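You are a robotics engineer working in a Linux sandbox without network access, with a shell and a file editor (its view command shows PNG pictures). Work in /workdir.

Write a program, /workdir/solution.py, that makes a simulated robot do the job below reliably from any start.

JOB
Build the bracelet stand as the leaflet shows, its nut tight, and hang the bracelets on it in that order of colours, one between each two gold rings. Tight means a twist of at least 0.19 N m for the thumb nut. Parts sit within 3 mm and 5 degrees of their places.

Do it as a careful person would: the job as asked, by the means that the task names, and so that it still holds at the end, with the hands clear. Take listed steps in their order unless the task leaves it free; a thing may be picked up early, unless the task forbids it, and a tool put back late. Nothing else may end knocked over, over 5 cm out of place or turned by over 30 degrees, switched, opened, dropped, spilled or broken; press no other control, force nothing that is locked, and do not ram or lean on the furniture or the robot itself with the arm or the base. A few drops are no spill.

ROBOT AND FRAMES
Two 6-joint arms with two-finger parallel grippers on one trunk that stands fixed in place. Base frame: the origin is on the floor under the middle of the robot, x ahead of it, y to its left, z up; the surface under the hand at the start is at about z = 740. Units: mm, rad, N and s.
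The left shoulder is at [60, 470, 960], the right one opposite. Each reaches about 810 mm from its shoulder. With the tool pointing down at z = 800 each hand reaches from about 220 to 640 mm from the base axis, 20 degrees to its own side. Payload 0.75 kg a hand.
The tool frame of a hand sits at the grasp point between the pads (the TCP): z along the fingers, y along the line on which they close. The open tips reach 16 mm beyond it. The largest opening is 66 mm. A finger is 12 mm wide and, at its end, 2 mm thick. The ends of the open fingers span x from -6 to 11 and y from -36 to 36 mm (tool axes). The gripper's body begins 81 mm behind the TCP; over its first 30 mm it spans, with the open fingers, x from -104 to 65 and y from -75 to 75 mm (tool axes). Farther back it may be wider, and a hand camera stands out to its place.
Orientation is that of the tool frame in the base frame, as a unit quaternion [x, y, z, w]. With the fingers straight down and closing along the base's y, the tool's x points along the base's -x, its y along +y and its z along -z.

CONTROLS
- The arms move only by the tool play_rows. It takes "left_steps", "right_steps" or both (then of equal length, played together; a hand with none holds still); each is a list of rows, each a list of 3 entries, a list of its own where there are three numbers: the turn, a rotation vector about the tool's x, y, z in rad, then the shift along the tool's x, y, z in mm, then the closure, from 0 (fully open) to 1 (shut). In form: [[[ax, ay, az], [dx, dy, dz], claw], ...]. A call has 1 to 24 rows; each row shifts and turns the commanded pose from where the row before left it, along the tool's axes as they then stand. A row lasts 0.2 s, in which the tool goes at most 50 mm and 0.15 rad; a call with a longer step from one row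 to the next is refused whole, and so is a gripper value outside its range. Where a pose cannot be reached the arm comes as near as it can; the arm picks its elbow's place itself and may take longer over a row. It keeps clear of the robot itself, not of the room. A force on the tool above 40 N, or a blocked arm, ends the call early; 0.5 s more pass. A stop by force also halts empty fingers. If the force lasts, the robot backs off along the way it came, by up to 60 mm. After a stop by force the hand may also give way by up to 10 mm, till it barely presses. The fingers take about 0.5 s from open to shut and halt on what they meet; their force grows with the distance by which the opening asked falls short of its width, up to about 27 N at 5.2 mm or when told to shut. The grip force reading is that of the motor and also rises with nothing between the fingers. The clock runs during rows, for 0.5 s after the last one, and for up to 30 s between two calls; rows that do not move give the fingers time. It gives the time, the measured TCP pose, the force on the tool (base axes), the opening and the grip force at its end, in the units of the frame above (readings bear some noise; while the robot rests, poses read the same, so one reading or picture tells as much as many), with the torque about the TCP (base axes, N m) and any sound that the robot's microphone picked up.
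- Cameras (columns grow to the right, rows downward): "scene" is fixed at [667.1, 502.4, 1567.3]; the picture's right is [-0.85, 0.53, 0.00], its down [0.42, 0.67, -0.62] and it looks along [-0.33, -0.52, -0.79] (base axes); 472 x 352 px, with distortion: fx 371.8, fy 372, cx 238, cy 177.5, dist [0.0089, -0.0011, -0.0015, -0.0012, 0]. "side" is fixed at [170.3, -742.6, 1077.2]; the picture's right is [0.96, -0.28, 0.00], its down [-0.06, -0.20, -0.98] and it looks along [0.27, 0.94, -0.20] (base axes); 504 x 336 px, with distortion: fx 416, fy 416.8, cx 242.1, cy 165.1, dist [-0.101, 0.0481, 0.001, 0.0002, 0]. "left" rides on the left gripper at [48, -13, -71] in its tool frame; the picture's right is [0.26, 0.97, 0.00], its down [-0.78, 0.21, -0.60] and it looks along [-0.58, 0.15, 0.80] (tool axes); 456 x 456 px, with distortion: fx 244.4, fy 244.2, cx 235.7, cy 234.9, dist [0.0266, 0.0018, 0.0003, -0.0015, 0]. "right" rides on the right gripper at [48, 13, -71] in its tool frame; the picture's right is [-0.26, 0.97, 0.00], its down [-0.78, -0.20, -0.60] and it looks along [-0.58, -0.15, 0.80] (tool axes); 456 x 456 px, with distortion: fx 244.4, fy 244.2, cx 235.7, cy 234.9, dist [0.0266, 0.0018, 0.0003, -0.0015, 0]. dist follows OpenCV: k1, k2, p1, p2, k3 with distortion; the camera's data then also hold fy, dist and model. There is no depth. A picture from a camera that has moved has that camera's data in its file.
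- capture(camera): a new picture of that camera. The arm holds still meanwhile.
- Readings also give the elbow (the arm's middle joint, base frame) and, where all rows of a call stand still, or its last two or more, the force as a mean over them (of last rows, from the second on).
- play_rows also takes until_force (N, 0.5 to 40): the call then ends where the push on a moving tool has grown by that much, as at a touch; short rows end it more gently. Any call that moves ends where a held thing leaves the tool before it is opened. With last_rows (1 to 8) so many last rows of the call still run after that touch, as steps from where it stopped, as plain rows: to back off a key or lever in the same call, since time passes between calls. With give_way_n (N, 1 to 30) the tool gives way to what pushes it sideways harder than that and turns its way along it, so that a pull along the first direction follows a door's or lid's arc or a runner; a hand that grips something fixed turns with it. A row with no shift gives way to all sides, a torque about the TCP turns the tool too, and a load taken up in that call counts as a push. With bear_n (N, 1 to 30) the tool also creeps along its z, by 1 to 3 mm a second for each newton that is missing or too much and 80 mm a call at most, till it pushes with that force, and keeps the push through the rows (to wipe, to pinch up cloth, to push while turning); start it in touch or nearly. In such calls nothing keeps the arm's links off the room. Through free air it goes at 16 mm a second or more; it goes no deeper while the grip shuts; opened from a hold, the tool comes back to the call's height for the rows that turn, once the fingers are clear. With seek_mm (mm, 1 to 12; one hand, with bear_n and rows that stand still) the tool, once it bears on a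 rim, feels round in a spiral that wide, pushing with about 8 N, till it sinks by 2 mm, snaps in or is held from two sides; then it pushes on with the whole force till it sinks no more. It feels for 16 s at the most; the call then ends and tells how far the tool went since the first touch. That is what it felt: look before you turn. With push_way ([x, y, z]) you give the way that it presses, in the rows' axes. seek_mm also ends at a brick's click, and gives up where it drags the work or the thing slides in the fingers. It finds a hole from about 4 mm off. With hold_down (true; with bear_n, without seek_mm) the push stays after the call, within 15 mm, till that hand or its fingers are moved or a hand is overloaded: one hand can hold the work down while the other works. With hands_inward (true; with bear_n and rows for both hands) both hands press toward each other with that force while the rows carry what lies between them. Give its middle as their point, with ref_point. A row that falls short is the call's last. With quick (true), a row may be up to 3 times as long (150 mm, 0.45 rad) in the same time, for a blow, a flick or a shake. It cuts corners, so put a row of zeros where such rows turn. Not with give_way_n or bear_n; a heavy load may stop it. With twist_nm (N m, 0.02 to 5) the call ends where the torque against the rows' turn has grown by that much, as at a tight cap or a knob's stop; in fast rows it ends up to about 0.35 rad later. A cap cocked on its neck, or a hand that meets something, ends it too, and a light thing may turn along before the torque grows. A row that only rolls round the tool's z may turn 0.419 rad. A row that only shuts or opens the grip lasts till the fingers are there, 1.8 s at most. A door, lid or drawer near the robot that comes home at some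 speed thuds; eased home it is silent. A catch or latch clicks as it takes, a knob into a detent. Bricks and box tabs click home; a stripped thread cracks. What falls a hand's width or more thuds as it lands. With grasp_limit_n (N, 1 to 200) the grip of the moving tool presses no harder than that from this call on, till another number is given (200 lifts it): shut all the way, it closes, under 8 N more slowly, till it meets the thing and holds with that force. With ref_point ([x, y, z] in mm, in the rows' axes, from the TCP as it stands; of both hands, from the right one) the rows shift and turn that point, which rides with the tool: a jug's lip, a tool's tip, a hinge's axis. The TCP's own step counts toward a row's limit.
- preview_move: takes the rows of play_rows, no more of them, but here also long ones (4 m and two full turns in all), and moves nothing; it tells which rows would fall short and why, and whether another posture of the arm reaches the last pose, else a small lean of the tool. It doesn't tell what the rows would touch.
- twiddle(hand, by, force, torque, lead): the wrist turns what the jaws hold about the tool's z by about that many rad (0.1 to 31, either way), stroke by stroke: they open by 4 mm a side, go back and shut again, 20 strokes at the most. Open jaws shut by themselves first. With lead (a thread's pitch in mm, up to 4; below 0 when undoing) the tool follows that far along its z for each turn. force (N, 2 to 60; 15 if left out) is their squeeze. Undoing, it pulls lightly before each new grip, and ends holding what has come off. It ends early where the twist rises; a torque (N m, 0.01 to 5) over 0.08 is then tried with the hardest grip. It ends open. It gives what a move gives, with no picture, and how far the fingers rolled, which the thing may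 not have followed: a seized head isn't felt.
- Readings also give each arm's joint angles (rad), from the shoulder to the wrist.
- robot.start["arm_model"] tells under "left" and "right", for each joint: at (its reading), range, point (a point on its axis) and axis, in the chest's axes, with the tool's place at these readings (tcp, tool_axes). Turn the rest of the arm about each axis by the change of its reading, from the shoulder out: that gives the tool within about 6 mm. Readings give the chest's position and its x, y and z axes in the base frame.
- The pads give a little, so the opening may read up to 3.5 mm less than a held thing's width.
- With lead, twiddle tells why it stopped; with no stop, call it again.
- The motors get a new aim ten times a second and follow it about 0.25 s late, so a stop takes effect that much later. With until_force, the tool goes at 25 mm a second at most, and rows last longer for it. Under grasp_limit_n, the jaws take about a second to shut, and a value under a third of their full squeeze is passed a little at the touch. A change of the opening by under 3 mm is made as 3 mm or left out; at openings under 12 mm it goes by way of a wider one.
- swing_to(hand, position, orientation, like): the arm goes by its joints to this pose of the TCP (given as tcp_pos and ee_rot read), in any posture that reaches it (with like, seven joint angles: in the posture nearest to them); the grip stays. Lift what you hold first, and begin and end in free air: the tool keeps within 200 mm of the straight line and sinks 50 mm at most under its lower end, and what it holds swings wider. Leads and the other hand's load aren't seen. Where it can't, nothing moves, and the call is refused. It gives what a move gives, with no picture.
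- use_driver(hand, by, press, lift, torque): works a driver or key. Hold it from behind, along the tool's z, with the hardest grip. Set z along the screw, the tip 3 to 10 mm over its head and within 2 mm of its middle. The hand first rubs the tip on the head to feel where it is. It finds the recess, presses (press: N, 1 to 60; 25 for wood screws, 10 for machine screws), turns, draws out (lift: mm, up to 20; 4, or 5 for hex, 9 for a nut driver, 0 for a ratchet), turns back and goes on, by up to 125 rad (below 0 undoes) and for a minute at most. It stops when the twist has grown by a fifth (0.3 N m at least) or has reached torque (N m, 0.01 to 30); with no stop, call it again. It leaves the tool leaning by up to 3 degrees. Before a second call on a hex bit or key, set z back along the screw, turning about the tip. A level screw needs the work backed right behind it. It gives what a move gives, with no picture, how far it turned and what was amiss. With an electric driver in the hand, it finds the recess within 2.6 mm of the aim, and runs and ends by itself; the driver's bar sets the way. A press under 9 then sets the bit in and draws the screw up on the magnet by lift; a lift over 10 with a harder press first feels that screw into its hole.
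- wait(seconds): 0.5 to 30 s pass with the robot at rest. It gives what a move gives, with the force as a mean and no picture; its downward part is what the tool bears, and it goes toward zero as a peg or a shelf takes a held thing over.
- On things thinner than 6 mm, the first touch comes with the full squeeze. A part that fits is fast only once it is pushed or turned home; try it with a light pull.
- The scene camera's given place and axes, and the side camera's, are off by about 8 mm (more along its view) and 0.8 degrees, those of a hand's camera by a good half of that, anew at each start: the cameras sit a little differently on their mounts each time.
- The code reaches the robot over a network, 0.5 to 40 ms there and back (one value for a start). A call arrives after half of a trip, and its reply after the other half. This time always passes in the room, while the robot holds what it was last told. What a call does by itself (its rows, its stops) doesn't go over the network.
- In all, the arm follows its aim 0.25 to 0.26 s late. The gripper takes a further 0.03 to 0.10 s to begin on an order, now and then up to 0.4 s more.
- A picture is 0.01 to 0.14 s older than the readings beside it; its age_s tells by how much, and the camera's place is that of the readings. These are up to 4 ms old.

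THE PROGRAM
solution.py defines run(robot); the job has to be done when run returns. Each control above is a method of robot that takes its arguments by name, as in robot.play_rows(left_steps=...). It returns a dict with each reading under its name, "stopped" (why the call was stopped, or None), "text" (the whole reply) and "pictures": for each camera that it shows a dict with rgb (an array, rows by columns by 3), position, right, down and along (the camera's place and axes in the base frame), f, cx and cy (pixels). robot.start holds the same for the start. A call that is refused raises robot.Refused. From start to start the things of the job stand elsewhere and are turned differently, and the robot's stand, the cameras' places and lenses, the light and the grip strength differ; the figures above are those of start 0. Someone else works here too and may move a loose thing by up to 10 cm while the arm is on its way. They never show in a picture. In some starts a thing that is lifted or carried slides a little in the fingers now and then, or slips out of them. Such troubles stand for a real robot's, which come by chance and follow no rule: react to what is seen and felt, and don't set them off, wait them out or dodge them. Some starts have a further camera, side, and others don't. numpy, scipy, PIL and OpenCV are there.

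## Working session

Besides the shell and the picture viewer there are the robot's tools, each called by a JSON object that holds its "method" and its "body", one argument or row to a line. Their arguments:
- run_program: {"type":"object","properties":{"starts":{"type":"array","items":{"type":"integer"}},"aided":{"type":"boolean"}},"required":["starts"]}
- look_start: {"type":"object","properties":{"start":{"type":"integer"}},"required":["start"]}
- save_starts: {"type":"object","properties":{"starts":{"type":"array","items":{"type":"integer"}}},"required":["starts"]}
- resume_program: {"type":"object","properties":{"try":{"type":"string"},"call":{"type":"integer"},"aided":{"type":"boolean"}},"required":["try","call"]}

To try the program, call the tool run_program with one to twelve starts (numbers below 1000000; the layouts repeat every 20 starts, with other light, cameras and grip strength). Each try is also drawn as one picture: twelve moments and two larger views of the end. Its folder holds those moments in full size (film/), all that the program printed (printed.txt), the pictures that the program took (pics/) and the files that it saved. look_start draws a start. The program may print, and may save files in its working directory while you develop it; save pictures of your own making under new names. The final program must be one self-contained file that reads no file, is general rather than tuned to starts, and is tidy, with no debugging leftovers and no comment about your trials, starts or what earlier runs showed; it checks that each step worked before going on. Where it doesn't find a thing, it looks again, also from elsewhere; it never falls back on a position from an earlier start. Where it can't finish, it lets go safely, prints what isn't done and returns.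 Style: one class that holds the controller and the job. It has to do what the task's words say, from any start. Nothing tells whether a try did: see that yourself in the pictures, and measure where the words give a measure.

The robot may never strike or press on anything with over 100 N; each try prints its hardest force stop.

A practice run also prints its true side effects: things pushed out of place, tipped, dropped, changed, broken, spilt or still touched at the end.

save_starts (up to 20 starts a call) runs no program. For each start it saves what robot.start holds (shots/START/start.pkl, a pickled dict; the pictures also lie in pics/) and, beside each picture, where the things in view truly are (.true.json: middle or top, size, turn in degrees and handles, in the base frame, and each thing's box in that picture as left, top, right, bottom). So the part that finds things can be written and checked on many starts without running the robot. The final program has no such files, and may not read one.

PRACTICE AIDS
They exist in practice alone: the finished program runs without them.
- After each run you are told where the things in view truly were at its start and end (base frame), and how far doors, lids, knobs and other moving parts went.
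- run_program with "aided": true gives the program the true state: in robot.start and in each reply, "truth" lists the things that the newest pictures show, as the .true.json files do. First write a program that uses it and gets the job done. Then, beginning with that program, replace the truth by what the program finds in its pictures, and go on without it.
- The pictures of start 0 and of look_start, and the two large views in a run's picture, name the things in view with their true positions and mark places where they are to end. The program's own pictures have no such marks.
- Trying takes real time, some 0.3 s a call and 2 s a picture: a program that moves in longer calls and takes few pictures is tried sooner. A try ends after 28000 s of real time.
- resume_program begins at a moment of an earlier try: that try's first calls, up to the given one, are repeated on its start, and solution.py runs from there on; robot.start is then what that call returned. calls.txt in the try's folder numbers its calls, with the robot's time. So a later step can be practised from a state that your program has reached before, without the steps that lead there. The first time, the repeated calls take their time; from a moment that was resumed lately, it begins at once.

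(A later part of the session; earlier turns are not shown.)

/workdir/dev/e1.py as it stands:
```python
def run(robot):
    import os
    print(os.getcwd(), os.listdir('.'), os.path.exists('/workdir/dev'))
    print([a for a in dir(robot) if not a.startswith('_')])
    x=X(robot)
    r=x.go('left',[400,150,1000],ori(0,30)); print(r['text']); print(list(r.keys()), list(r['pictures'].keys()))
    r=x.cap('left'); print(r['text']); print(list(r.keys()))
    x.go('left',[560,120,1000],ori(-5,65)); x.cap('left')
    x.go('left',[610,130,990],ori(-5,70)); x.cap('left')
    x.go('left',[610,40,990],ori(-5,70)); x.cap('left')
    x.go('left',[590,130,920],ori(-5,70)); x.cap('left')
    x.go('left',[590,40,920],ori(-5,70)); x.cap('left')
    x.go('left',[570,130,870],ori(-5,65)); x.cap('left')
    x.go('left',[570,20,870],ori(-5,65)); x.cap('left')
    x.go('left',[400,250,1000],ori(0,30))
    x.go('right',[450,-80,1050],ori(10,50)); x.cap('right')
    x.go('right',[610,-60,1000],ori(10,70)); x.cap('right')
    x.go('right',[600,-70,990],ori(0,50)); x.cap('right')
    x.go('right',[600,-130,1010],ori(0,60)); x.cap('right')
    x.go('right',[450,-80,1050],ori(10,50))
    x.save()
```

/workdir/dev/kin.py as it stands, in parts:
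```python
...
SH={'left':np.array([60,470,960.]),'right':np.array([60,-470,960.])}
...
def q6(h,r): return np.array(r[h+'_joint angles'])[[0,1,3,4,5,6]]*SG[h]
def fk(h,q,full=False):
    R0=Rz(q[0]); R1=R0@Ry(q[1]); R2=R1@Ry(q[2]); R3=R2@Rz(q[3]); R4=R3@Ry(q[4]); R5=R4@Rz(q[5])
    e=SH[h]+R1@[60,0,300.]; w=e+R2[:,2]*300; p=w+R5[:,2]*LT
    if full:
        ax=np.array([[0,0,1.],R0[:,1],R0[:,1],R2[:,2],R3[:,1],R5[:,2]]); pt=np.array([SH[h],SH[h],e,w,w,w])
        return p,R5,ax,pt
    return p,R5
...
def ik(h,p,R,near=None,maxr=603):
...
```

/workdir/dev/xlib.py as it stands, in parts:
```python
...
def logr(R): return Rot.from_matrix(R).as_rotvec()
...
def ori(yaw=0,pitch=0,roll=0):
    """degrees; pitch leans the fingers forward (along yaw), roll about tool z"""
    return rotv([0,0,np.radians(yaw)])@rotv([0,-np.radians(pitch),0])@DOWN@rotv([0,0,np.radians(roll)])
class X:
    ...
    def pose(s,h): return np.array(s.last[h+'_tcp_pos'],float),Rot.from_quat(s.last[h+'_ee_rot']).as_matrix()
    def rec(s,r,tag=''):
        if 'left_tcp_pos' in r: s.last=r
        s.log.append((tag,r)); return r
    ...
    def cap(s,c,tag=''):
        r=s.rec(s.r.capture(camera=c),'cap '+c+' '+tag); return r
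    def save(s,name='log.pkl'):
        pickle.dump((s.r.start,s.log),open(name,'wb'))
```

```bash
cd /workdir && cat > dev/x2.py <<'E'
CAM={'left':(np.array([48,-13,-71.]),np.array([[0.26,0.97,0],[-0.78,0.21,-0.6],[-0.58,0.15,0.8]]).T),
     'right':(np.array([48,13,-71.]),np.array([[-0.26,0.97,0],[-0.78,-0.2,-0.6],[-0.58,-0.15,0.8]]).T)}
def hull():
    P=[]
    for z in (16,0,-20,-40,-60):
        for y in (-1,0,1):
            for x in (-8,12): P.append([x,y*(36+(16-z)*0.3),z])
    for z in (-81,-111,-150):
        for x in np.linspace(-104,65,7):
            for y in np.linspace(-75,75,6): P.append([x,y,z])
    for z in (-180,-200,-230):
        for x in (-40,0,40):
            for y in (-40,0,40): P.append([x,y,z])
    P.append([60,0,-60]);
    return np.array(P,float)
HULL=hull()
def clear(h,q,B,lx):
    p,R=fk(h,q); P=HULL@R.T+p
    if P[:,2].min()<845: return False
    post=B+[103,-210]
    if np.any((np.hypot(*(P[:,:2]-post).T)<45)&(P[:,2]<965)): return False
    if np.any((P[:,2]<1030)&(P[:,0]>lx+(P[:,2]-740)*0.42-25)): return False
    if np.any(P[:,0]<170): return False
    return True
class X2(X):
    def __init__(s,robot):
        super().__init__(robot)
        s.qc={h:ik(h,*s.cmd[h],q6(h,s.last)) for h in s.cmd}
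    def jrows(s,h,q,step=35,astep=0.12):
        q0=s.qc[h]; n=1
        while True:
            T=[fk(h,q0+(q-q0)*i/n) for i in range(n+1)]
            rows=[[logr(a[1].T@b[1]).tolist(),(a[1].T@(b[0]-a[0])).tolist(),s.grip[h]] for a,b in zip(T,T[1:])]
            if max(max(np.linalg.norm(r[0])/astep,np.linalg.norm(r[1])/step) for r in rows)<=1 and np.abs(q-q0).max()/n<0.2: return rows
            n+=1
    def jgo(s,h,q,hold=0,step=35,astep=0.12,quiet=False,**kw):
        rows=s.jrows(h,q,step,astep)+[[[0,0,0],[0,0,0],s.grip[h]]]*hold
        for i in range(0,len(rows),24):
            r=s.r.play_rows(**{h+'_steps':rows[i:i+24]},**kw)
            if r['stopped']: print('STOPPED',r['stopped']); break
        r['hand']=h; r['qc']=q.copy(); r['q_from']=s.qc[h].copy(); s.rec(r,'jgo')
        s.qc[h]=q.copy(); s.cmd[h]=fk(h,q)
        pm,Rm=s.pose(h)
        if not quiet: print(h,np.round(s.cmd[h][0]),'dq',np.round((q6(h,r)-q)*1000),'err',np.round(pm-s.cmd[h][0],1),'F',r[h+'_force'],'t',r['clock'])
        return r
E
cat > dev/e2.py <<'E'
def run(robot):
    x=X2(robot); rng=np.random.default_rng(int(robot.start['left_tcp_pos'][0]*10))
    T={t['name']:t for t in robot.start['truth']}
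    B=np.array(T['bracelet board']['centre'][:2]); lx=B[0]+170
    park={h:ik(h,[300,330*s,1100],ori(0,10),x.qc[h]) for h,s in (('left',1),('right',-1))}
    for h in park: x.jgo(h,park[h])
    for h,sg in (('left',1),('right',-1)):
        targets=[(60,0,778),(-105,0,790),(-8,195*sg,790),(100,225,760) if sg>0 else (103,-210,780),(60,0,778),(-105,60*sg,790),(-8,150*sg,790),(103,-210,920) if sg<0 else (60,60,770)]
        for k in range(32):
            t=np.array(targets[k%8],float)+[*B,0]
            for it in range(20000):
                R=ori(rng.uniform(-70,20)*sg,rng.uniform(0,70),(rng.uniform(-40,40) if (k//8)%2==0 else -sg*rng.uniform(100,220)))
                d=np.array([rng.uniform(-.3,.3),rng.uniform(-.6,-.2),1]); d/=np.linalg.norm(d)
                c=t-R@CAM[h][1]@d*rng.uniform(130,200+it/30)
                q=ik(h,c-R@CAM[h][0],R,x.qc[h],595)
                if q is None or q[4]<0.35 or abs(q[5])>2.9: continue
                if all(clear(h,x.qc[h]+(q-x.qc[h])*a,B,lx) for a in np.linspace(0,1,12)[1:]): break
            else: print('none',k); continue
            x.grip[h]=0. if k%3 else 1.
            x.jgo(h,q,hold=2); x.cap(h)
        x.grip[h]=0.
        x.jgo(h,park[h])
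    x.save()
E
cat dev/kin.py dev/xlib.py dev/x2.py dev/e2.py > solution.py
```

```text
(no output)
```

{"method": "run_program", "body": {
  "starts": [3,6],
  "aided": true
}}

```text
start 3: the program ran to its end; ended at 307 s after 153 calls; force stops 0; side effects: none; picture: runs/004_start3/film.png
truly, at the start (base frame, mm): square post middle [538.0, -175.0, 846.0], turned -90.0 degrees; square sleeve middle [521.0, 312.0, 760.0], turned 178.0 degrees; velvet bar middle [330.0, 35.0, 780.0], turned -90.0 degrees; bead bracelet middle [427.0, 230.0, 792.0], turned -172.0 degrees; bead bracelet middle [427.0, -210.0, 792.0], turned -172.0 degrees; bead bracelet middle [427.0, -110.0, 792.0], turned -172.0 degrees; bead bracelet middle [427.0, 280.0, 792.0], turned -172.0 degrees; bead bracelet middle [427.0, 180.0, 792.0], turned -172.0 degrees; bead bracelet middle [427.0, -160.0, 792.0], turned -172.0 degrees; thumb nut middle [535.0, 260.0, 760.0], turned 90.0 degrees; bracelet board middle [435.0, 35.0, 761.0], turned -90.0 degrees; marble foot middle [495.0, 35.0, 765.0], turned -90.0 degrees; bracelet stand leaflet middle [712.0, -48.0, 873.0], turned -84.0 degrees
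truly, at the end (base frame, mm): square post middle [538.0, -175.0, 846.0], turned -90.0 degrees; square sleeve middle [521.0, 312.0, 760.0], turned 178.0 degrees; velvet bar middle [330.0, 35.0, 780.0], turned -90.0 degrees; bead bracelet middle [427.0, 230.0, 792.0], turned -172.0 degrees; bead bracelet middle [427.0, -210.0, 792.0], turned -172.0 degrees; bead bracelet middle [427.0, -110.0, 792.0], turned -172.0 degrees; bead bracelet middle [427.0, 280.0, 792.0], turned -172.0 degrees; bead bracelet middle [427.0, 180.0, 792.0], turned -172.0 degrees; bead bracelet middle [427.0, -160.0, 792.0], turned -172.0 degrees; thumb nut middle [535.0, 260.0, 760.0], turned 90.0 degrees
1.  57. 880.] dq [ -1.  18. -33.  -3.  21.   3.] err [1.7 0.1 0.1] F [-4.5, -11.9, -0.9] t 201.4
right [ 363. -188.  875.] dq [ 5. 13. -9.  3.  8.  3.] err [-1.2  1.2 -3.7] F [3.8, 4.4, -2.1] t 204.1
right [ 449. -186.  872.] dq [ 2. -6.  5.  7. -1. -3.] err [-2.4 -0.1  1.3] F [-3.3, -4.1, 1.5] t 205.8
right [434.   1. 871.] dq [  1.   7. -11.  -6.   5.  -4.] err [ 1.2 -0.1 -0.1] F [-4.9, -10.3, -0.9] t 208.6
right [336.  -5. 894.] dq [ -3.  28. -11. -10.   5.   7.] err [  2.8  -1.7 -11.2] F [4.9, 9.9, -0.2] t 211.3
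right [ 416. -132.  892.] dq [  1.  23. -10.  -2.   6.  -4.] err [-0.2  0.1 -8.7] F [4.5, 3.3, -2.1] t 222.0
right [ 449. -167.  986.] dq [-2. 21. -0.  5.  4.  4.] err [ -0.6  -0.7 -10.5] F [0.7, -0.2, -2.4] t 231.3
right [469.  12. 880.] dq [-2.  1. -4. -1.  9. -2.] err [ 0.4 -1.9  0.1] F [-2.9, -4.0, 1.0] t 235.7
right [299.  66. 869.] dq [ -2.  35. -18.  -2.   8.  -7.] err [  0.9  -1.1 -14.3] F [4.1, 10.7, -1.3] t 237.8
right [ 426. -182.  886.] dq [ -1.  22. -13.   3.   8.   1.] err [ 0.5  0.1 -6.3] F [5.2, 3.9, -1.9] t 240.5
right [ 457. -188.  881.] dq [-4. 17. -9.  9.  4. -9.] err [ 1.5 -1.7 -5.2] F [3.6, 4.2, -2.2] t 243.2
right [442.   7. 879.] dq [ 2. -2.  2.  7.  6. -8.] err [-1.5 -1.   0.1] F [-3.8, -6.1, 1.8] t 245.6
right [338. -39. 869.] dq [  1.  25. -10. -14.  -1.   9.] err [ 1.2  0.3 -8.7] F [3.9, 5.1, -3.3] t 247.3
right [ 418. -157.  891.] dq [ 0. 16. -9. -8. 10. 10.] err [-0.7  0.6 -4.9] F [5.8, 2.7, -2.2] t 250.0
right [ 502. -263.  918.] dq [ 6. -6. -6.  5. -2.  7.] err [1.1 2.4 5.4] F [1.1, 0.4, 2.5] t 253.0
right [ 436. -113.  904.] dq [-1. -5.  6. -4.  5.  4.] err [-2.  -1.7  0.7] F [-4.0, -2.7, 1.1] t 259.6
right [340.  40. 876.] dq [-1. -1. -2. -2.  7.  1.] err [ 0.2 -1.4  1.9] F [-4.1, -7.8, -0.1] t 262.6
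right [ 411. -155.  886.] dq [-1. 19. -1.  0. -4.  2.] err [-0.5 -0.9 -8.5] F [5.0, 4.8, -1.0] t 265.3
right [ 453. -215.  890.] dq [ 0. 21. -7.  1.  2. 14.] err [-0.4  0.5 -6.9] F [5.3, 3.8, -2.7] t 277.4
right [440.  10. 877.] dq [-5.  3.  1. -2. -3. -1.] err [ 2.2 -2.4 -1.7] F [-4.8, -7.7, -1.0] t 287.7
right [337. -49. 870.] dq [-2. 27. -9. -9. -4. 11.] err [  2.9  -0.7 -10.3] F [3.8, 6.8, -2.5] t 297.4
right [414. -70. 885.] dq [-2. -1.  7. -6. -4. -3.] err [ 0.7 -2.5 -1.7] F [-4.9, -6.8, -1.2] t 298.9
right [ 451. -180.  998.] dq [-1. 24. -9.  8.  1.  1.] err [ 1.1  1.4 -9.7] F [3.5, 5.1, -0.3] t 301.3
right [ 300. -330. 1100.] dq [  2.   7.   3.   0. -12.   1.] err [ 2.   1.9 -2.6] F [4.8, 2.8, 1.0] t 307.3

start 6: the program ran to its end; ended at 296 s after 152 calls; force stops 0; side effects: none; picture: runs/004_start6/film.png
truly, at the start (base frame, mm): square post middle [538.0, -125.0, 846.0], turned -90.0 degrees; square sleeve middle [586.0, -31.0, 755.0], turned -93.0 degrees; velvet bar middle [330.0, 85.0, 780.0], turned -90.0 degrees; bead bracelet middle [427.0, 280.0, 792.0], turned 179.0 degrees; bead bracelet middle [427.0, -160.0, 792.0], turned 179.0 degrees; bead bracelet middle [427.0, -60.0, 792.0], turned 179.0 degrees; bead bracelet middle [427.0, 330.0, 792.0], turned 179.0 degrees; bead bracelet middle [427.0, 230.0, 792.0], turned 179.0 degrees; bead bracelet middle [427.0, -110.0, 792.0], turned 179.0 degrees; thumb nut middle [535.0, 310.0, 760.0], turned 90.0 degrees; bracelet board middle [435.0, 85.0, 761.0], turned -90.0 degrees; marble foot middle [495.0, 85.0, 765.0], turned -90.0 degrees; bracelet stand leaflet middle [719.0, 97.0, 873.0], turned -90.0 degrees
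truly, at the end (base frame, mm): square post middle [538.0, -125.0, 846.0], turned -90.0 degrees; square sleeve middle [586.0, -31.0, 755.0], turned -93.0 degrees; velvet bar middle [330.0, 85.0, 780.0], turned -90.0 degrees; bead bracelet middle [427.0, 280.0, 792.0], turned 179.0 degrees; bead bracelet middle [427.0, -160.0, 792.0], turned 179.0 degrees; bead bracelet middle [427.0, -60.0, 792.0], turned 179.0 degrees; bead bracelet middle [427.0, 330.0, 792.0], turned 179.0 degrees; bead bracelet middle [427.0, 230.0, 792.0], turned 179.0 degrees; bead bracelet middle [427.0, -110.0, 792.0], turned 179.0 degrees; thumb nut middle [535.0, 310.0, 760.0], turned 90.0 degrees; oil vial middle [445.0, -595.0, 774.0], turned -90.0 degrees; bracelet board middle [435.0, 85.0, 761.0], turned -90.0 degrees
 46. 901.] dq [ 5. 29. -2. -4.  4.  5.] err [ -2.4  -1.7 -15.8] F [0.0, 0.5, -3.4] t 163.7
right [ 411. -182.  886.] dq [  5.  17. -10.   8.   6.  -9.] err [-1.1  3.3 -4.6] F [6.0, 2.9, -1.2] t 176.5
right [ 475. -170.  882.] dq [-3. -4.  4.  8. -3. -1.] err [-0.6 -1.3  0.9] F [-4.5, -4.8, -0.4] t 188.4
right [430. -18. 988.] dq [-0. -4.  6.  4.  4. -2.] err [-2.  -1.8  0.4] F [-3.3, -5.1, -1.0] t 190.7
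right [313.  31. 877.] dq [-1. -2.  0. -6.  6. -3.] err [ 1.5 -2.4  1.2] F [-5.1, -9.0, -0.4] t 200.8
right [ 401. -107.  876.] dq [  5.  24. -14.  -1.  12.   6.] err [-0.8  1.4 -7.7] F [5.4, 5.4, -1.6] t 210.7
right [ 486. -174.  989.] dq [ 1. 20. -4.  8.  0.  0.] err [-0.7  1.9 -9. ] F [4.9, 5.4, 0.1] t 212.8
right [433.  -5. 882.] dq [-5. -4.  6.  6.  9. -4.] err [-0.8 -3.1 -0.5] F [-4.2, -4.9, 0.8] t 220.0
right [289.  72. 872.] dq [ 2. -2.  2. -1.  3. -0.] err [-1.3 -1.3  0.5] F [-1.8, -4.7, 0.4] t 222.1
right [ 417. -112.  910.] dq [-5. 19. -4.  8. -2. -4.] err [ 0.8 -0.7 -8.3] F [6.5, 6.4, -0.9] t 224.5
right [ 464. -149.  866.] dq [ -7.  21. -11.  12.  -1. -12.] err [ 1.6 -1.3 -8.1] F [3.5, 5.2, -1.7] t 227.8
right [451.  32. 871.] dq [ -2.  -0.  -4.   7.   7. -10.] err [-0.2 -0.3  1.8] F [-5.2, -8.6, -0.1] t 229.9
right [376.  13. 904.] dq [ 5. 23. -5. -3.  5.  2.] err [ -2.4  -0.1 -10.7] F [-1.5, -2.8, -2.0] t 233.3
right [ 423. -112.  866.] dq [  2.  20. -13.   9.  14. -15.] err [-0.9  0.7 -6.8] F [5.6, 5.6, -2.4] t 235.6
right [ 456. -103.  988.] dq [ -4.  -6.   7.  11. -12.  -8.] err [-0.3 -2.1 -1.2] F [-2.1, -5.1, -0.9] t 239.7
right [444.  38. 873.] dq [ 1. -6. 10.  2.  1. -2.] err [-2.4 -1.7 -0.1] F [-4.1, -4.3, 0.7] t 248.2
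right [365.  51. 900.] dq [-5. 23. -3. -3.  1. -3.] err [  1.5  -2.9 -13.3] F [6.1, 9.1, -0.9] t 258.5
right [ 396. -130.  866.] dq [-1. 15. -5.  2.  2. -1.] err [-0.3 -0.6 -5.7] F [5.4, 5.3, -1.6] t 260.6
right [ 505. -213.  891.] dq [  0.  24. -12.   6.  12.  -4.] err [-0.8  2.5 -7.7] F [6.2, 2.7, -1.6] t 264.0
right [364. -55. 943.] dq [-3. 16. -6.  8.  0. -4.] err [ 1.1 -0.6 -6.5] F [2.2, 4.5, -1.7] t 272.6
right [311.  -5. 908.] dq [ 2. -4.  1. -2.  3. -2.] err [-0.9 -1.2  2.2] F [-3.0, -5.6, 0.4] t 274.9
right [392. -87. 886.] dq [-1.  0. -6.  1. 10. -7.] err [-0.7 -0.4  1.6] F [-4.4, -5.3, -0.1] t 283.8
right [ 484. -100. 1026.] dq [ -4.  29. -10.  11.   7.  -8.] err [  2.1  -0.3 -14.3] F [0.9, 0.4, -1.7] t 291.2
right [ 300. -330. 1100.] dq [-3. 13. -9.  5. -5. -9.] err [ 3.1  2.3 -0.5] F [4.1, 2.7, 2.1] t 296.0
```

```bash
cd /workdir; cat > dev/mont.py <<'E'
import sys,glob
from PIL import Image, ImageDraw
def mont(fs,out,cols=4,size=456,rot=0):
    rows=(len(fs)+cols-1)//cols
    M=Image.new('RGB',(size*cols,size*rows))
    for i,f in enumerate(fs):
        im=Image.open(f).convert('RGB').rotate(rot); k=size/max(im.size); im=im.resize((int(im.size[0]*k),int(im.size[1]*k)),Image.LANCZOS)
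        ImageDraw.Draw(im).text((3,3),f.split('/')[-1],fill=(255,255,0))
        M.paste(im,((i%cols)*size,(i//cols)*size))
    M.save(out)
if __name__=='__main__':
    fs=[f for f in sorted(glob.glob(sys.argv[1])) if '000_' not in f]
    a,b=int(sys.argv[2]),int(sys.argv[3])
    mont(fs[a:b],'/workdir/v/a.png',int(sys.argv[4]) if len(sys.argv)>4 else 4,int(sys.argv[5]) if len(sys.argv)>5 else 456)
E
python3 dev/mont.py 'runs/004_start3/pics/*left.png' 0 16; cp v/a.png v/b.png; python3 dev/mont.py 'runs/004_start3/pics/*right.png' 0 16
```

```text
(no output)
```

View /workdir/v/b.png

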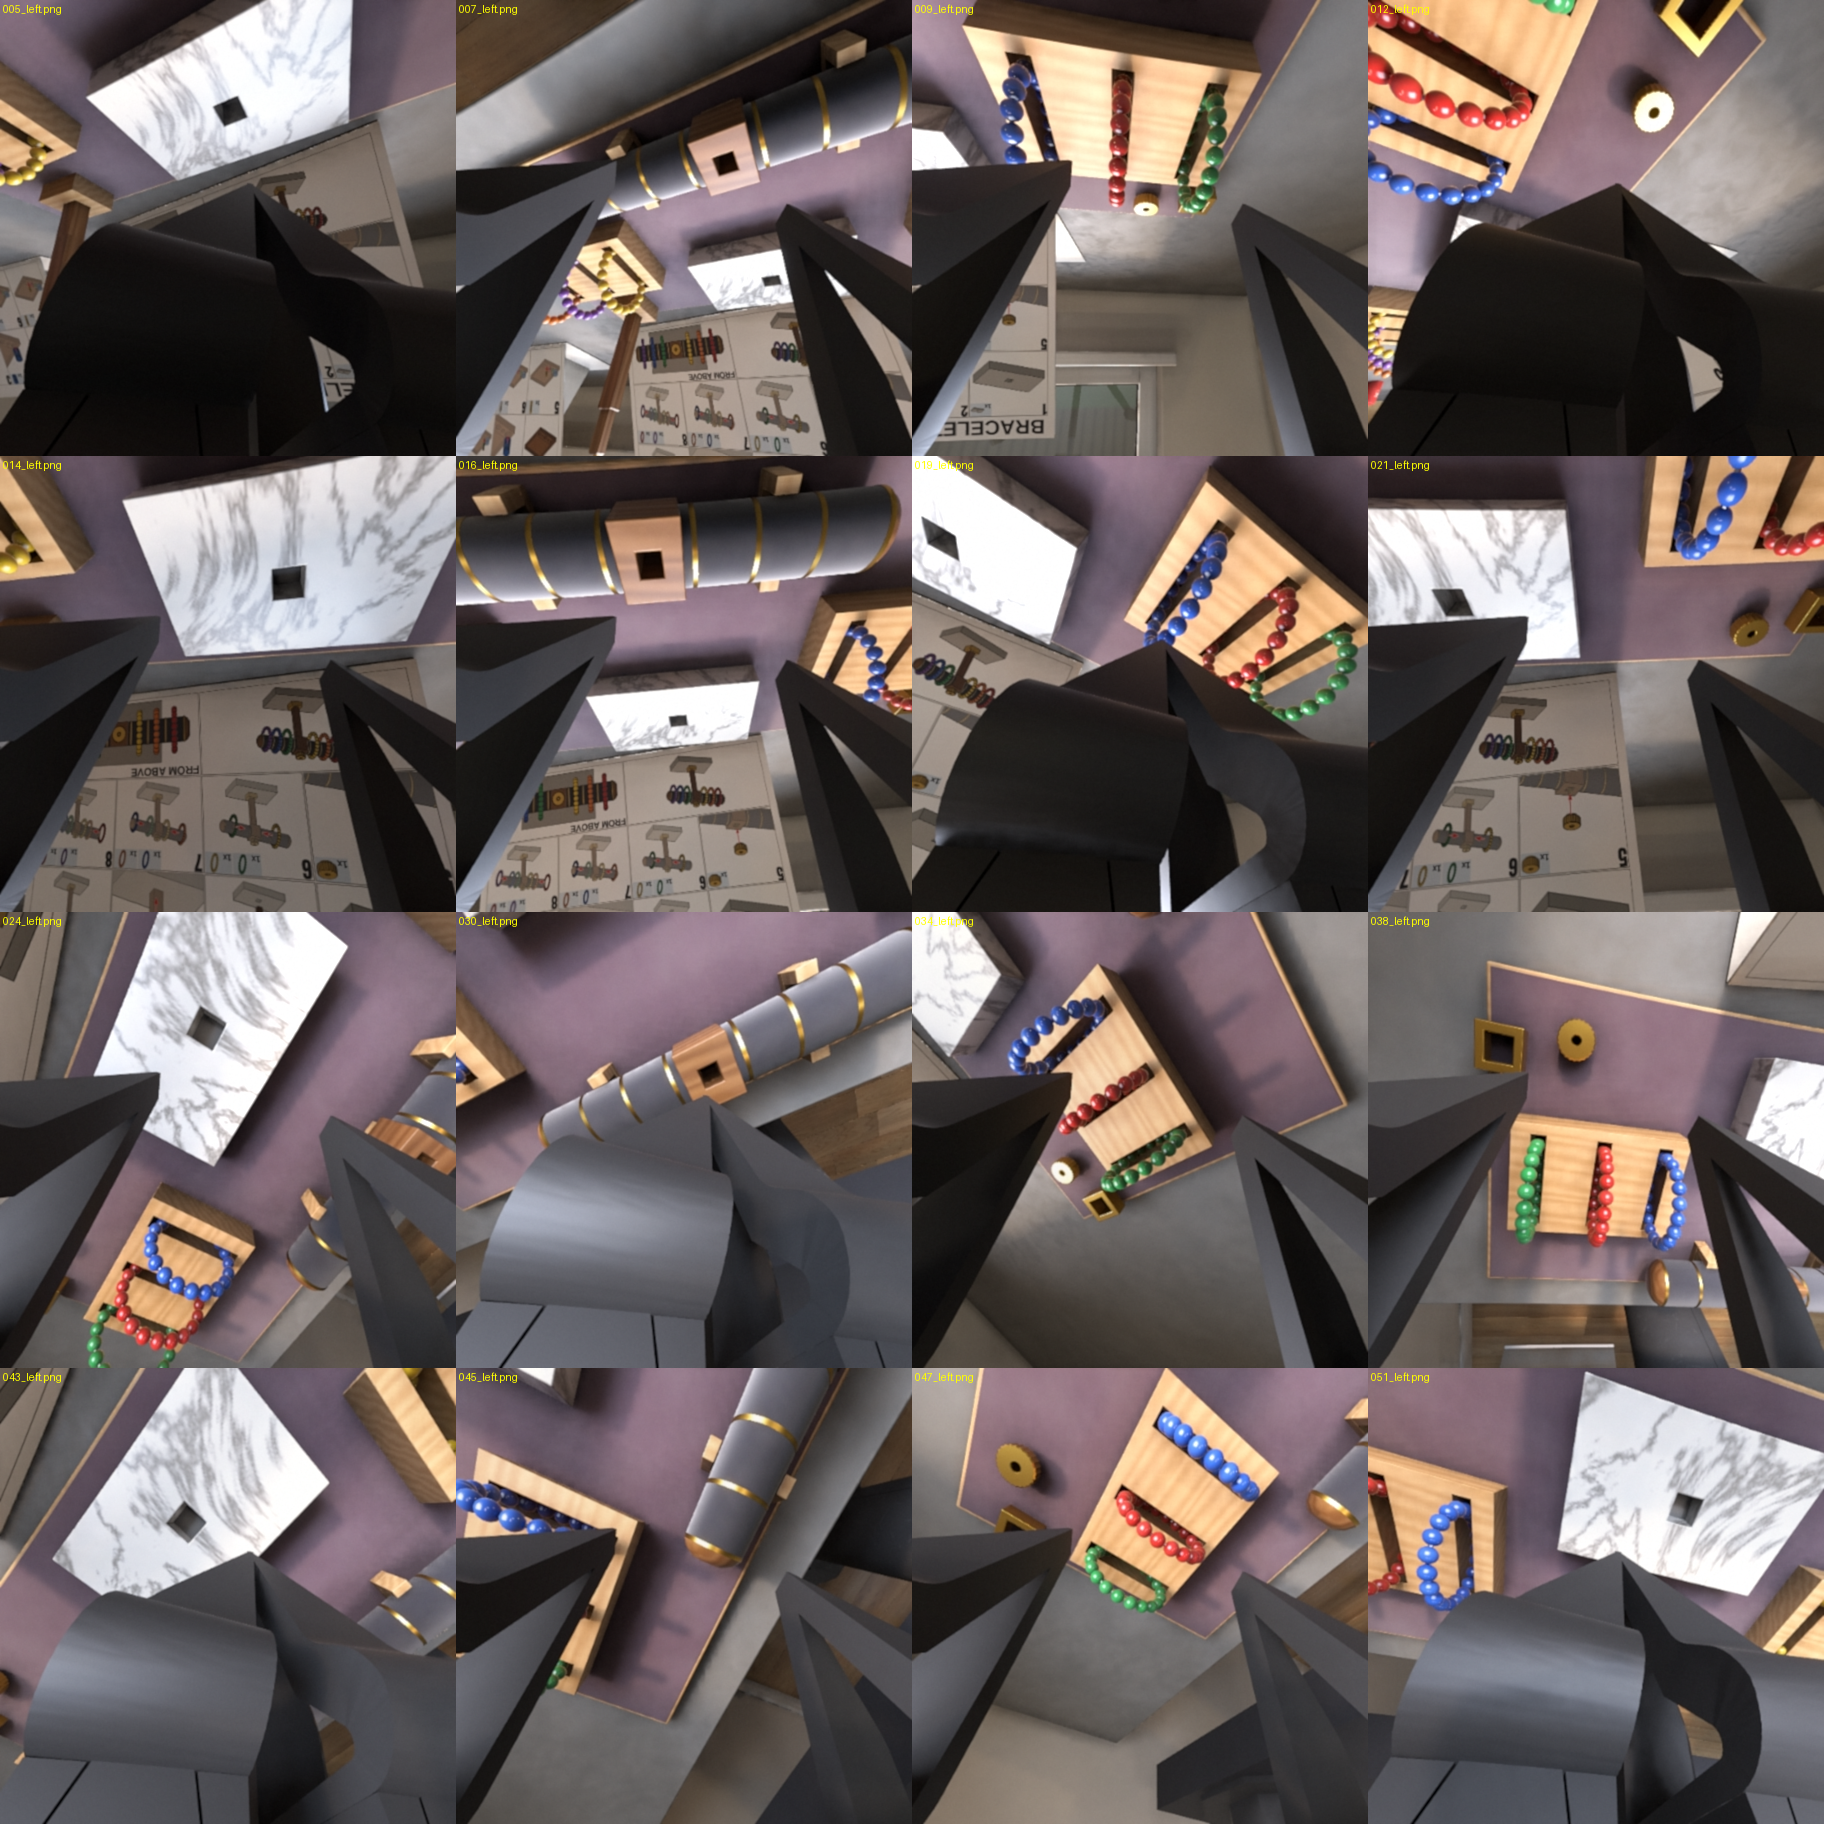

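View /workdir/v/a.png

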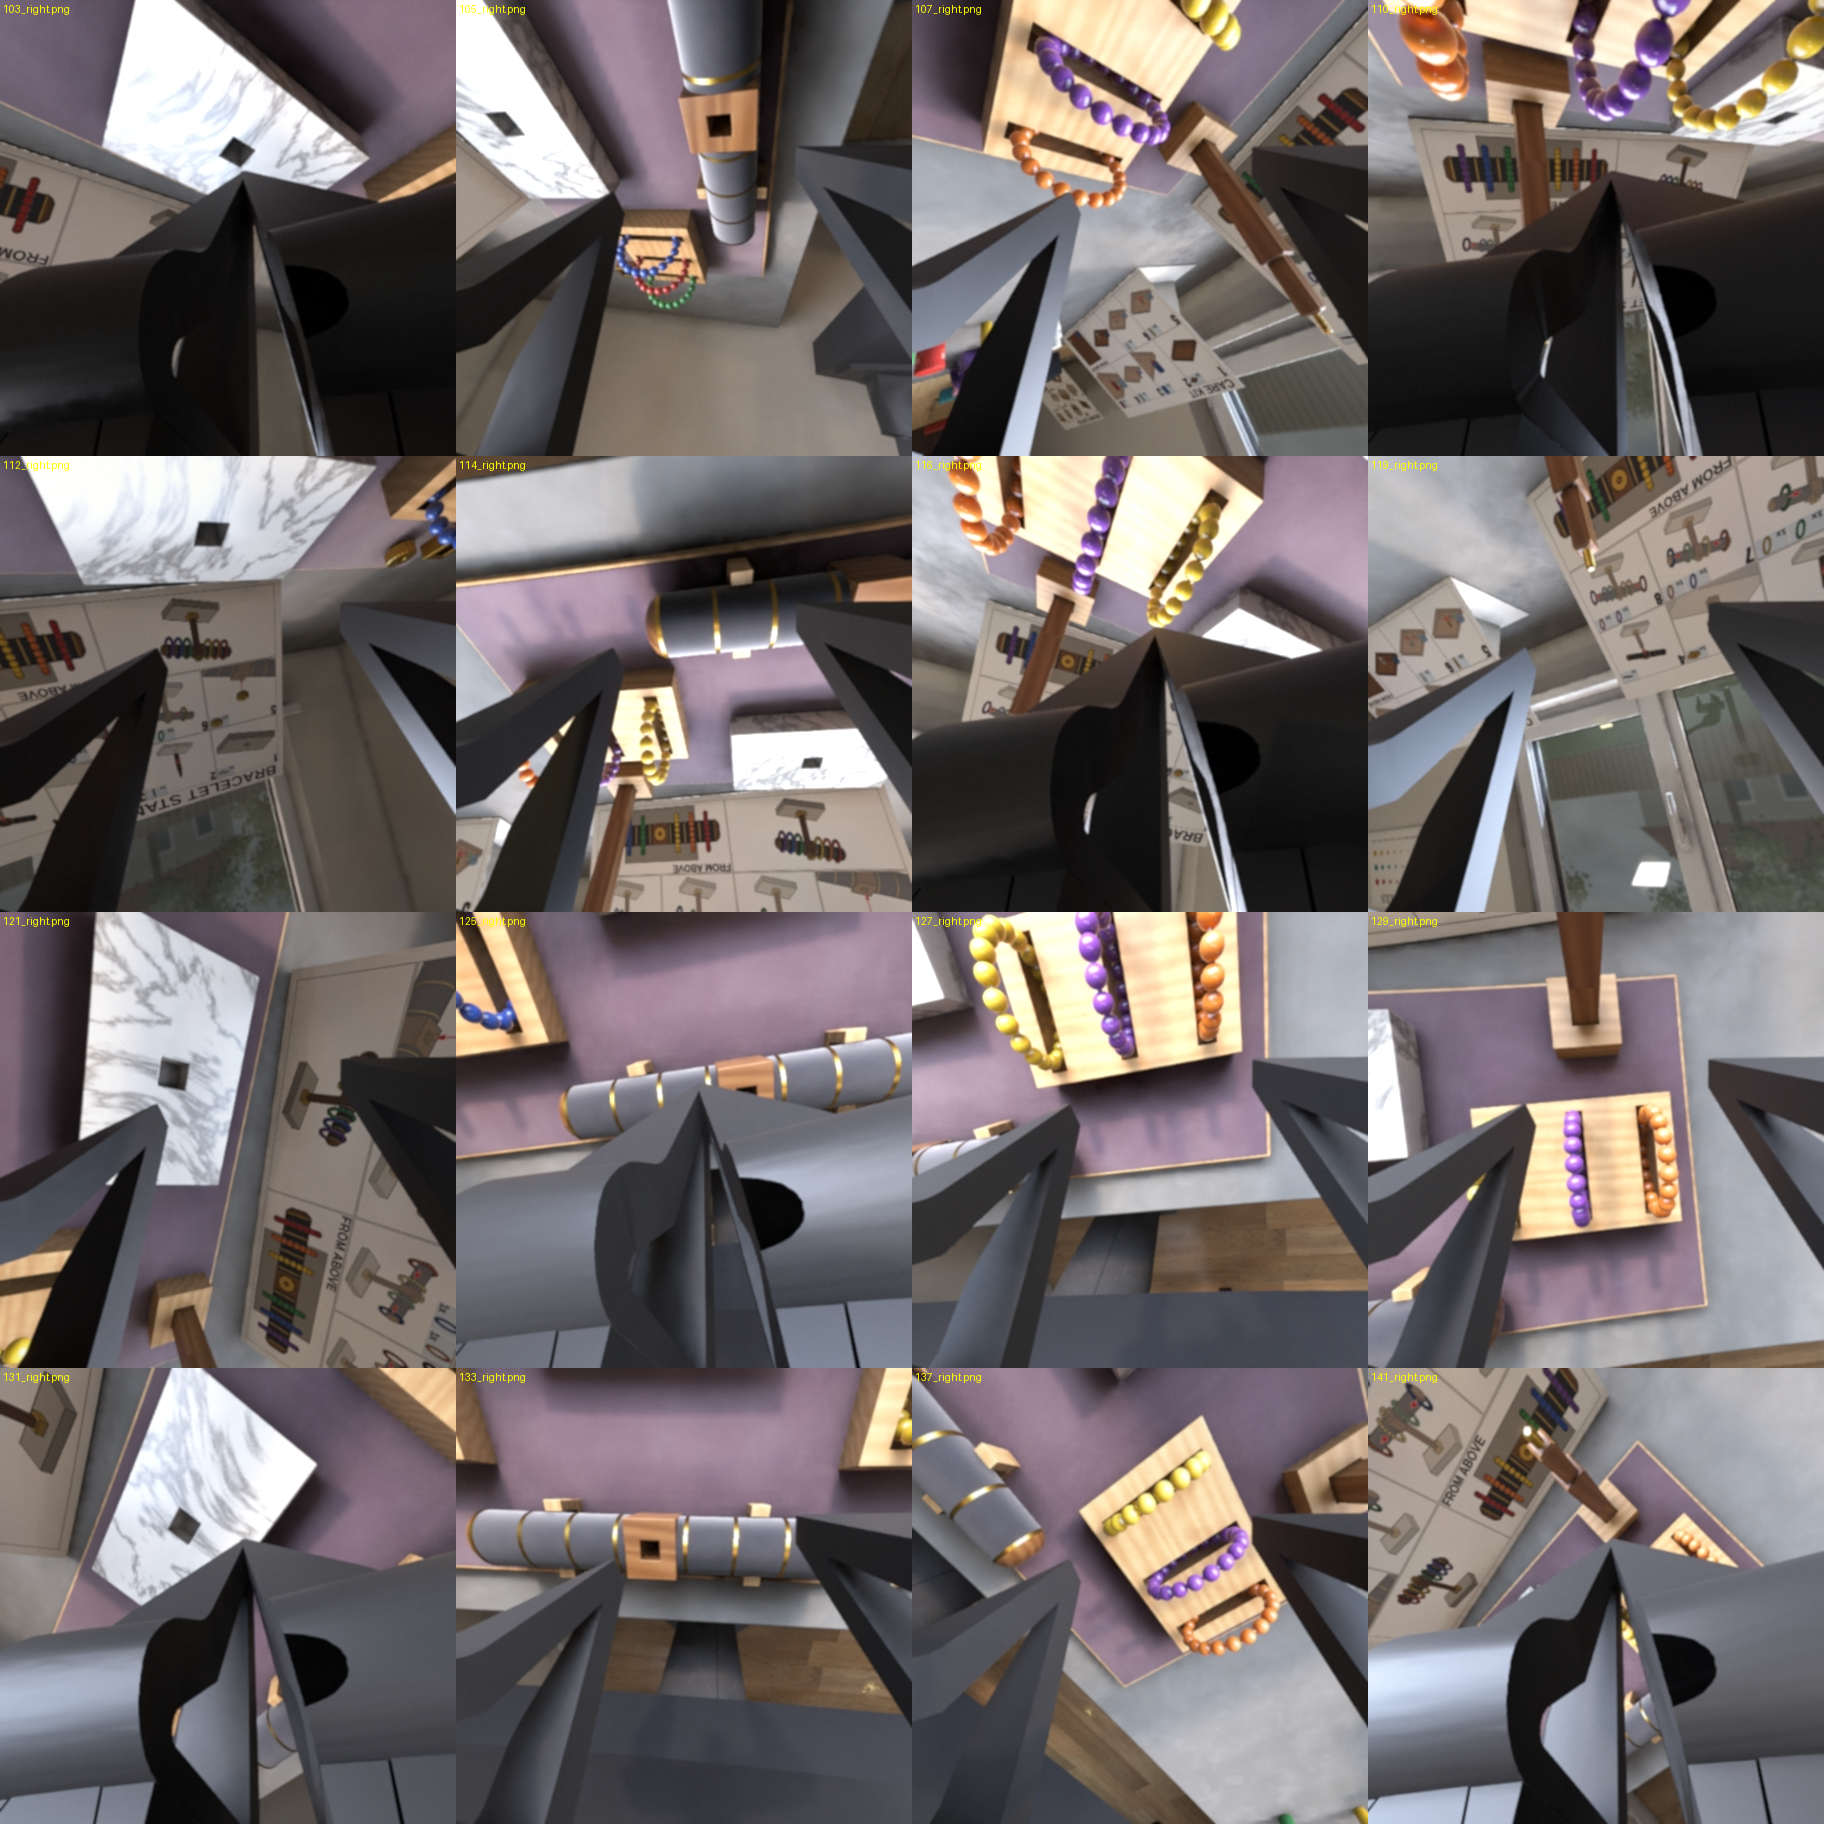

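```bash
cd /workdir && cat > dev/vis0.py <<'E'
import numpy as np, cv2, pickle
from scipy.spatial.transform import Rotation as Rot
from scipy import ndimage as ndi
from kin import *
def T_(R=np.eye(3),p=(0,0,0)):
    T=np.eye(4); T[:3,:3]=R; T[:3,3]=p; return T
def inv(T): return T_(T[:3,:3].T,-T[:3,:3].T@T[:3,3])
def ex(v): return T_(Rot.from_rotvec(v[3:]).as_matrix(),v[:3])
def lg(T): return np.r_[T[:3,3],Rot.from_matrix(T[:3,:3]).as_rotvec()]
def ap(T,P): return np.asarray(P)@T[:3,:3].T+T[:3,3]
def camT(p):
    R=np.array([p['right'],p['down'],p['along']]).T; U,_,V=np.linalg.svd(R); return T_(U@V,p['position'])
def proj(p,Pc):
    z=np.maximum(Pc[...,2],1e-3); x=Pc[...,0]/z; y=Pc[...,1]/z; k1,k2,p1,p2,k3=p['dist']; r=np.minimum(x*x+y*y,4)
    s=1+r*(k1+r*(k2+r*k3))
    return np.stack([p['f']*(x*s+2*p1*x*y+p2*(r+2*x*x))+p['cx'],p['fy']*(y*s+p1*(r+2*y*y)+2*p2*x*y)+p['cy']],-1)
def ray(p,uv):
    K=np.array([[p['f'],0,p['cx']],[0,p['fy'],p['cy']],[0,0,1]])
    n=cv2.undistortPoints(np.array(uv,float).reshape(-1,1,2),K,np.array(p['dist'],float)).reshape(-1,2)
    return np.c_[n,np.ones(len(n))]
def load(run):
    st,log=pickle.load(open(f'/workdir/runs/{run}/log.pkl','rb')); last=st; out=[]; lastq={}
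    for t,r in log:
        if 'left_tcp_pos' in r: last=r
        if t.startswith('cap'):
            h=t.split()[1]; p=dict(r['pictures'][h]); p['h']=h; p['read']=last; p['truth']=r.get('truth'); p['tag']=t
            if h in SH: p['tool']=T_(Rot.from_quat(last[h+'_ee_rot']).as_matrix(),last[h+'_tcp_pos']); p['open']=last[h+'_gripper_width']
            out.append(p)
    return st,out
def grid(img,box,k,out=None,step=10):
    x0,y0,x1,y1=box; im=cv2.resize(img[y0:y1,x0:x1],None,fx=k,fy=k,interpolation=cv2.INTER_CUBIC).copy()
    for x in range(-(-x0//step)*step,x1,step):
        u=int((x-x0+.5)*k); cv2.line(im,(u,0),(u,8),(0,255,255),1); 
        if x%(2*step)==0: cv2.putText(im,str(x),(u-10,20),0,.35,(0,255,255),1)
        for y in range(-(-y0//step)*step,y1,step): im[min(int((y-y0+.5)*k),im.shape[0]-1),min(u,im.shape[1]-1)]=(0,255,255)
    for y in range(-(-y0//step)*step,y1,step):
        v=int((y-y0+.5)*k); cv2.line(im,(0,v),(8,v),(0,255,255),1)
        if y%(2*step)==0: cv2.putText(im,str(y),(10,v+4),0,.35,(0,255,255),1)
    if out: cv2.imwrite(out,im[...,::-1])
    return im
E
cat > dev/t1.py <<'E'
from vis0 import *
st,P=load('004_start3')
def boxe(lo,hi):
    c=np.array([[x,y,z] for x in (lo[0],hi[0]) for y in (lo[1],hi[1]) for z in (lo[2],hi[2])],float)
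    return [(c[i],c[j]) for i in range(8) for j in range(i) if bin(i^j).count('1')==1]
B=np.array([435,35,0])
E=boxe((-140,-290,740),(140,290,752))+boxe((10,-80,752),(110,80,778))+boxe((51,-9,778),(69,9,778))+boxe((-125,-14,760),(-85,14,800))+boxe((94,-219,754),(112,-201,939))
ims=[]
for p in P[:12]+P[32:36]:
    im=p['rgb'].copy(); Ti=inv(camT(p))
    for a,b in E:
        Q=ap(Ti,np.linspace(a,b,60)+B); ok=Q[:,2]>20; uv=proj(p,Q)[ok]
        for u in uv:
            if abs(u).max()<999: cv2.circle(im,(int(u[0]),int(u[1])),1,(0,255,0),-1)
    ims.append(im)
cv2.imwrite('/workdir/v/a.png',np.vstack([np.hstack(ims[i:i+4]) for i in range(0,16,4)])[...,::-1])
for p in P[:2]+P[32:34]: print(np.round(inv(p['tool'])@camT(p),4))
E
cd dev; python3 t1.py
```

```text
[[ 2.56100e-01 -7.76400e-01 -5.75800e-01  4.71996e+01]
 [ 9.66600e-01  2.04400e-01  1.54300e-01 -1.35903e+01]
 [-2.10000e-03 -5.96200e-01  8.02900e-01 -7.06619e+01]
 [ 0.00000e+00  0.00000e+00  0.00000e+00  1.00000e+00]]
[[ 2.55600e-01 -7.77000e-01 -5.75300e-01  4.72079e+01]
 [ 9.66800e-01  2.04600e-01  1.53200e-01 -1.34582e+01]
 [-1.30000e-03 -5.95300e-01  8.03500e-01 -7.08377e+01]
 [ 0.00000e+00  0.00000e+00  0.00000e+00  1.00000e+00]]
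[[-2.55900e-01 -7.76100e-01 -5.76400e-01  4.83442e+01]
 [ 9.66700e-01 -2.06000e-01 -1.51800e-01  1.27751e+01]
 [-9.00000e-04 -5.96000e-01  8.03000e-01 -7.09127e+01]
 [ 0.00000e+00  0.00000e+00  0.00000e+00  1.00000e+00]]
[[-2.57400e-01 -7.74600e-01 -5.77600e-01  4.86850e+01]
 [ 9.66300e-01 -2.06600e-01 -1.53600e-01  1.29950e+01]
 [-3.00000e-04 -5.97700e-01  8.01700e-01 -7.07143e+01]
 [ 0.00000e+00  0.00000e+00  0.00000e+00  1.00000e+00]]
```

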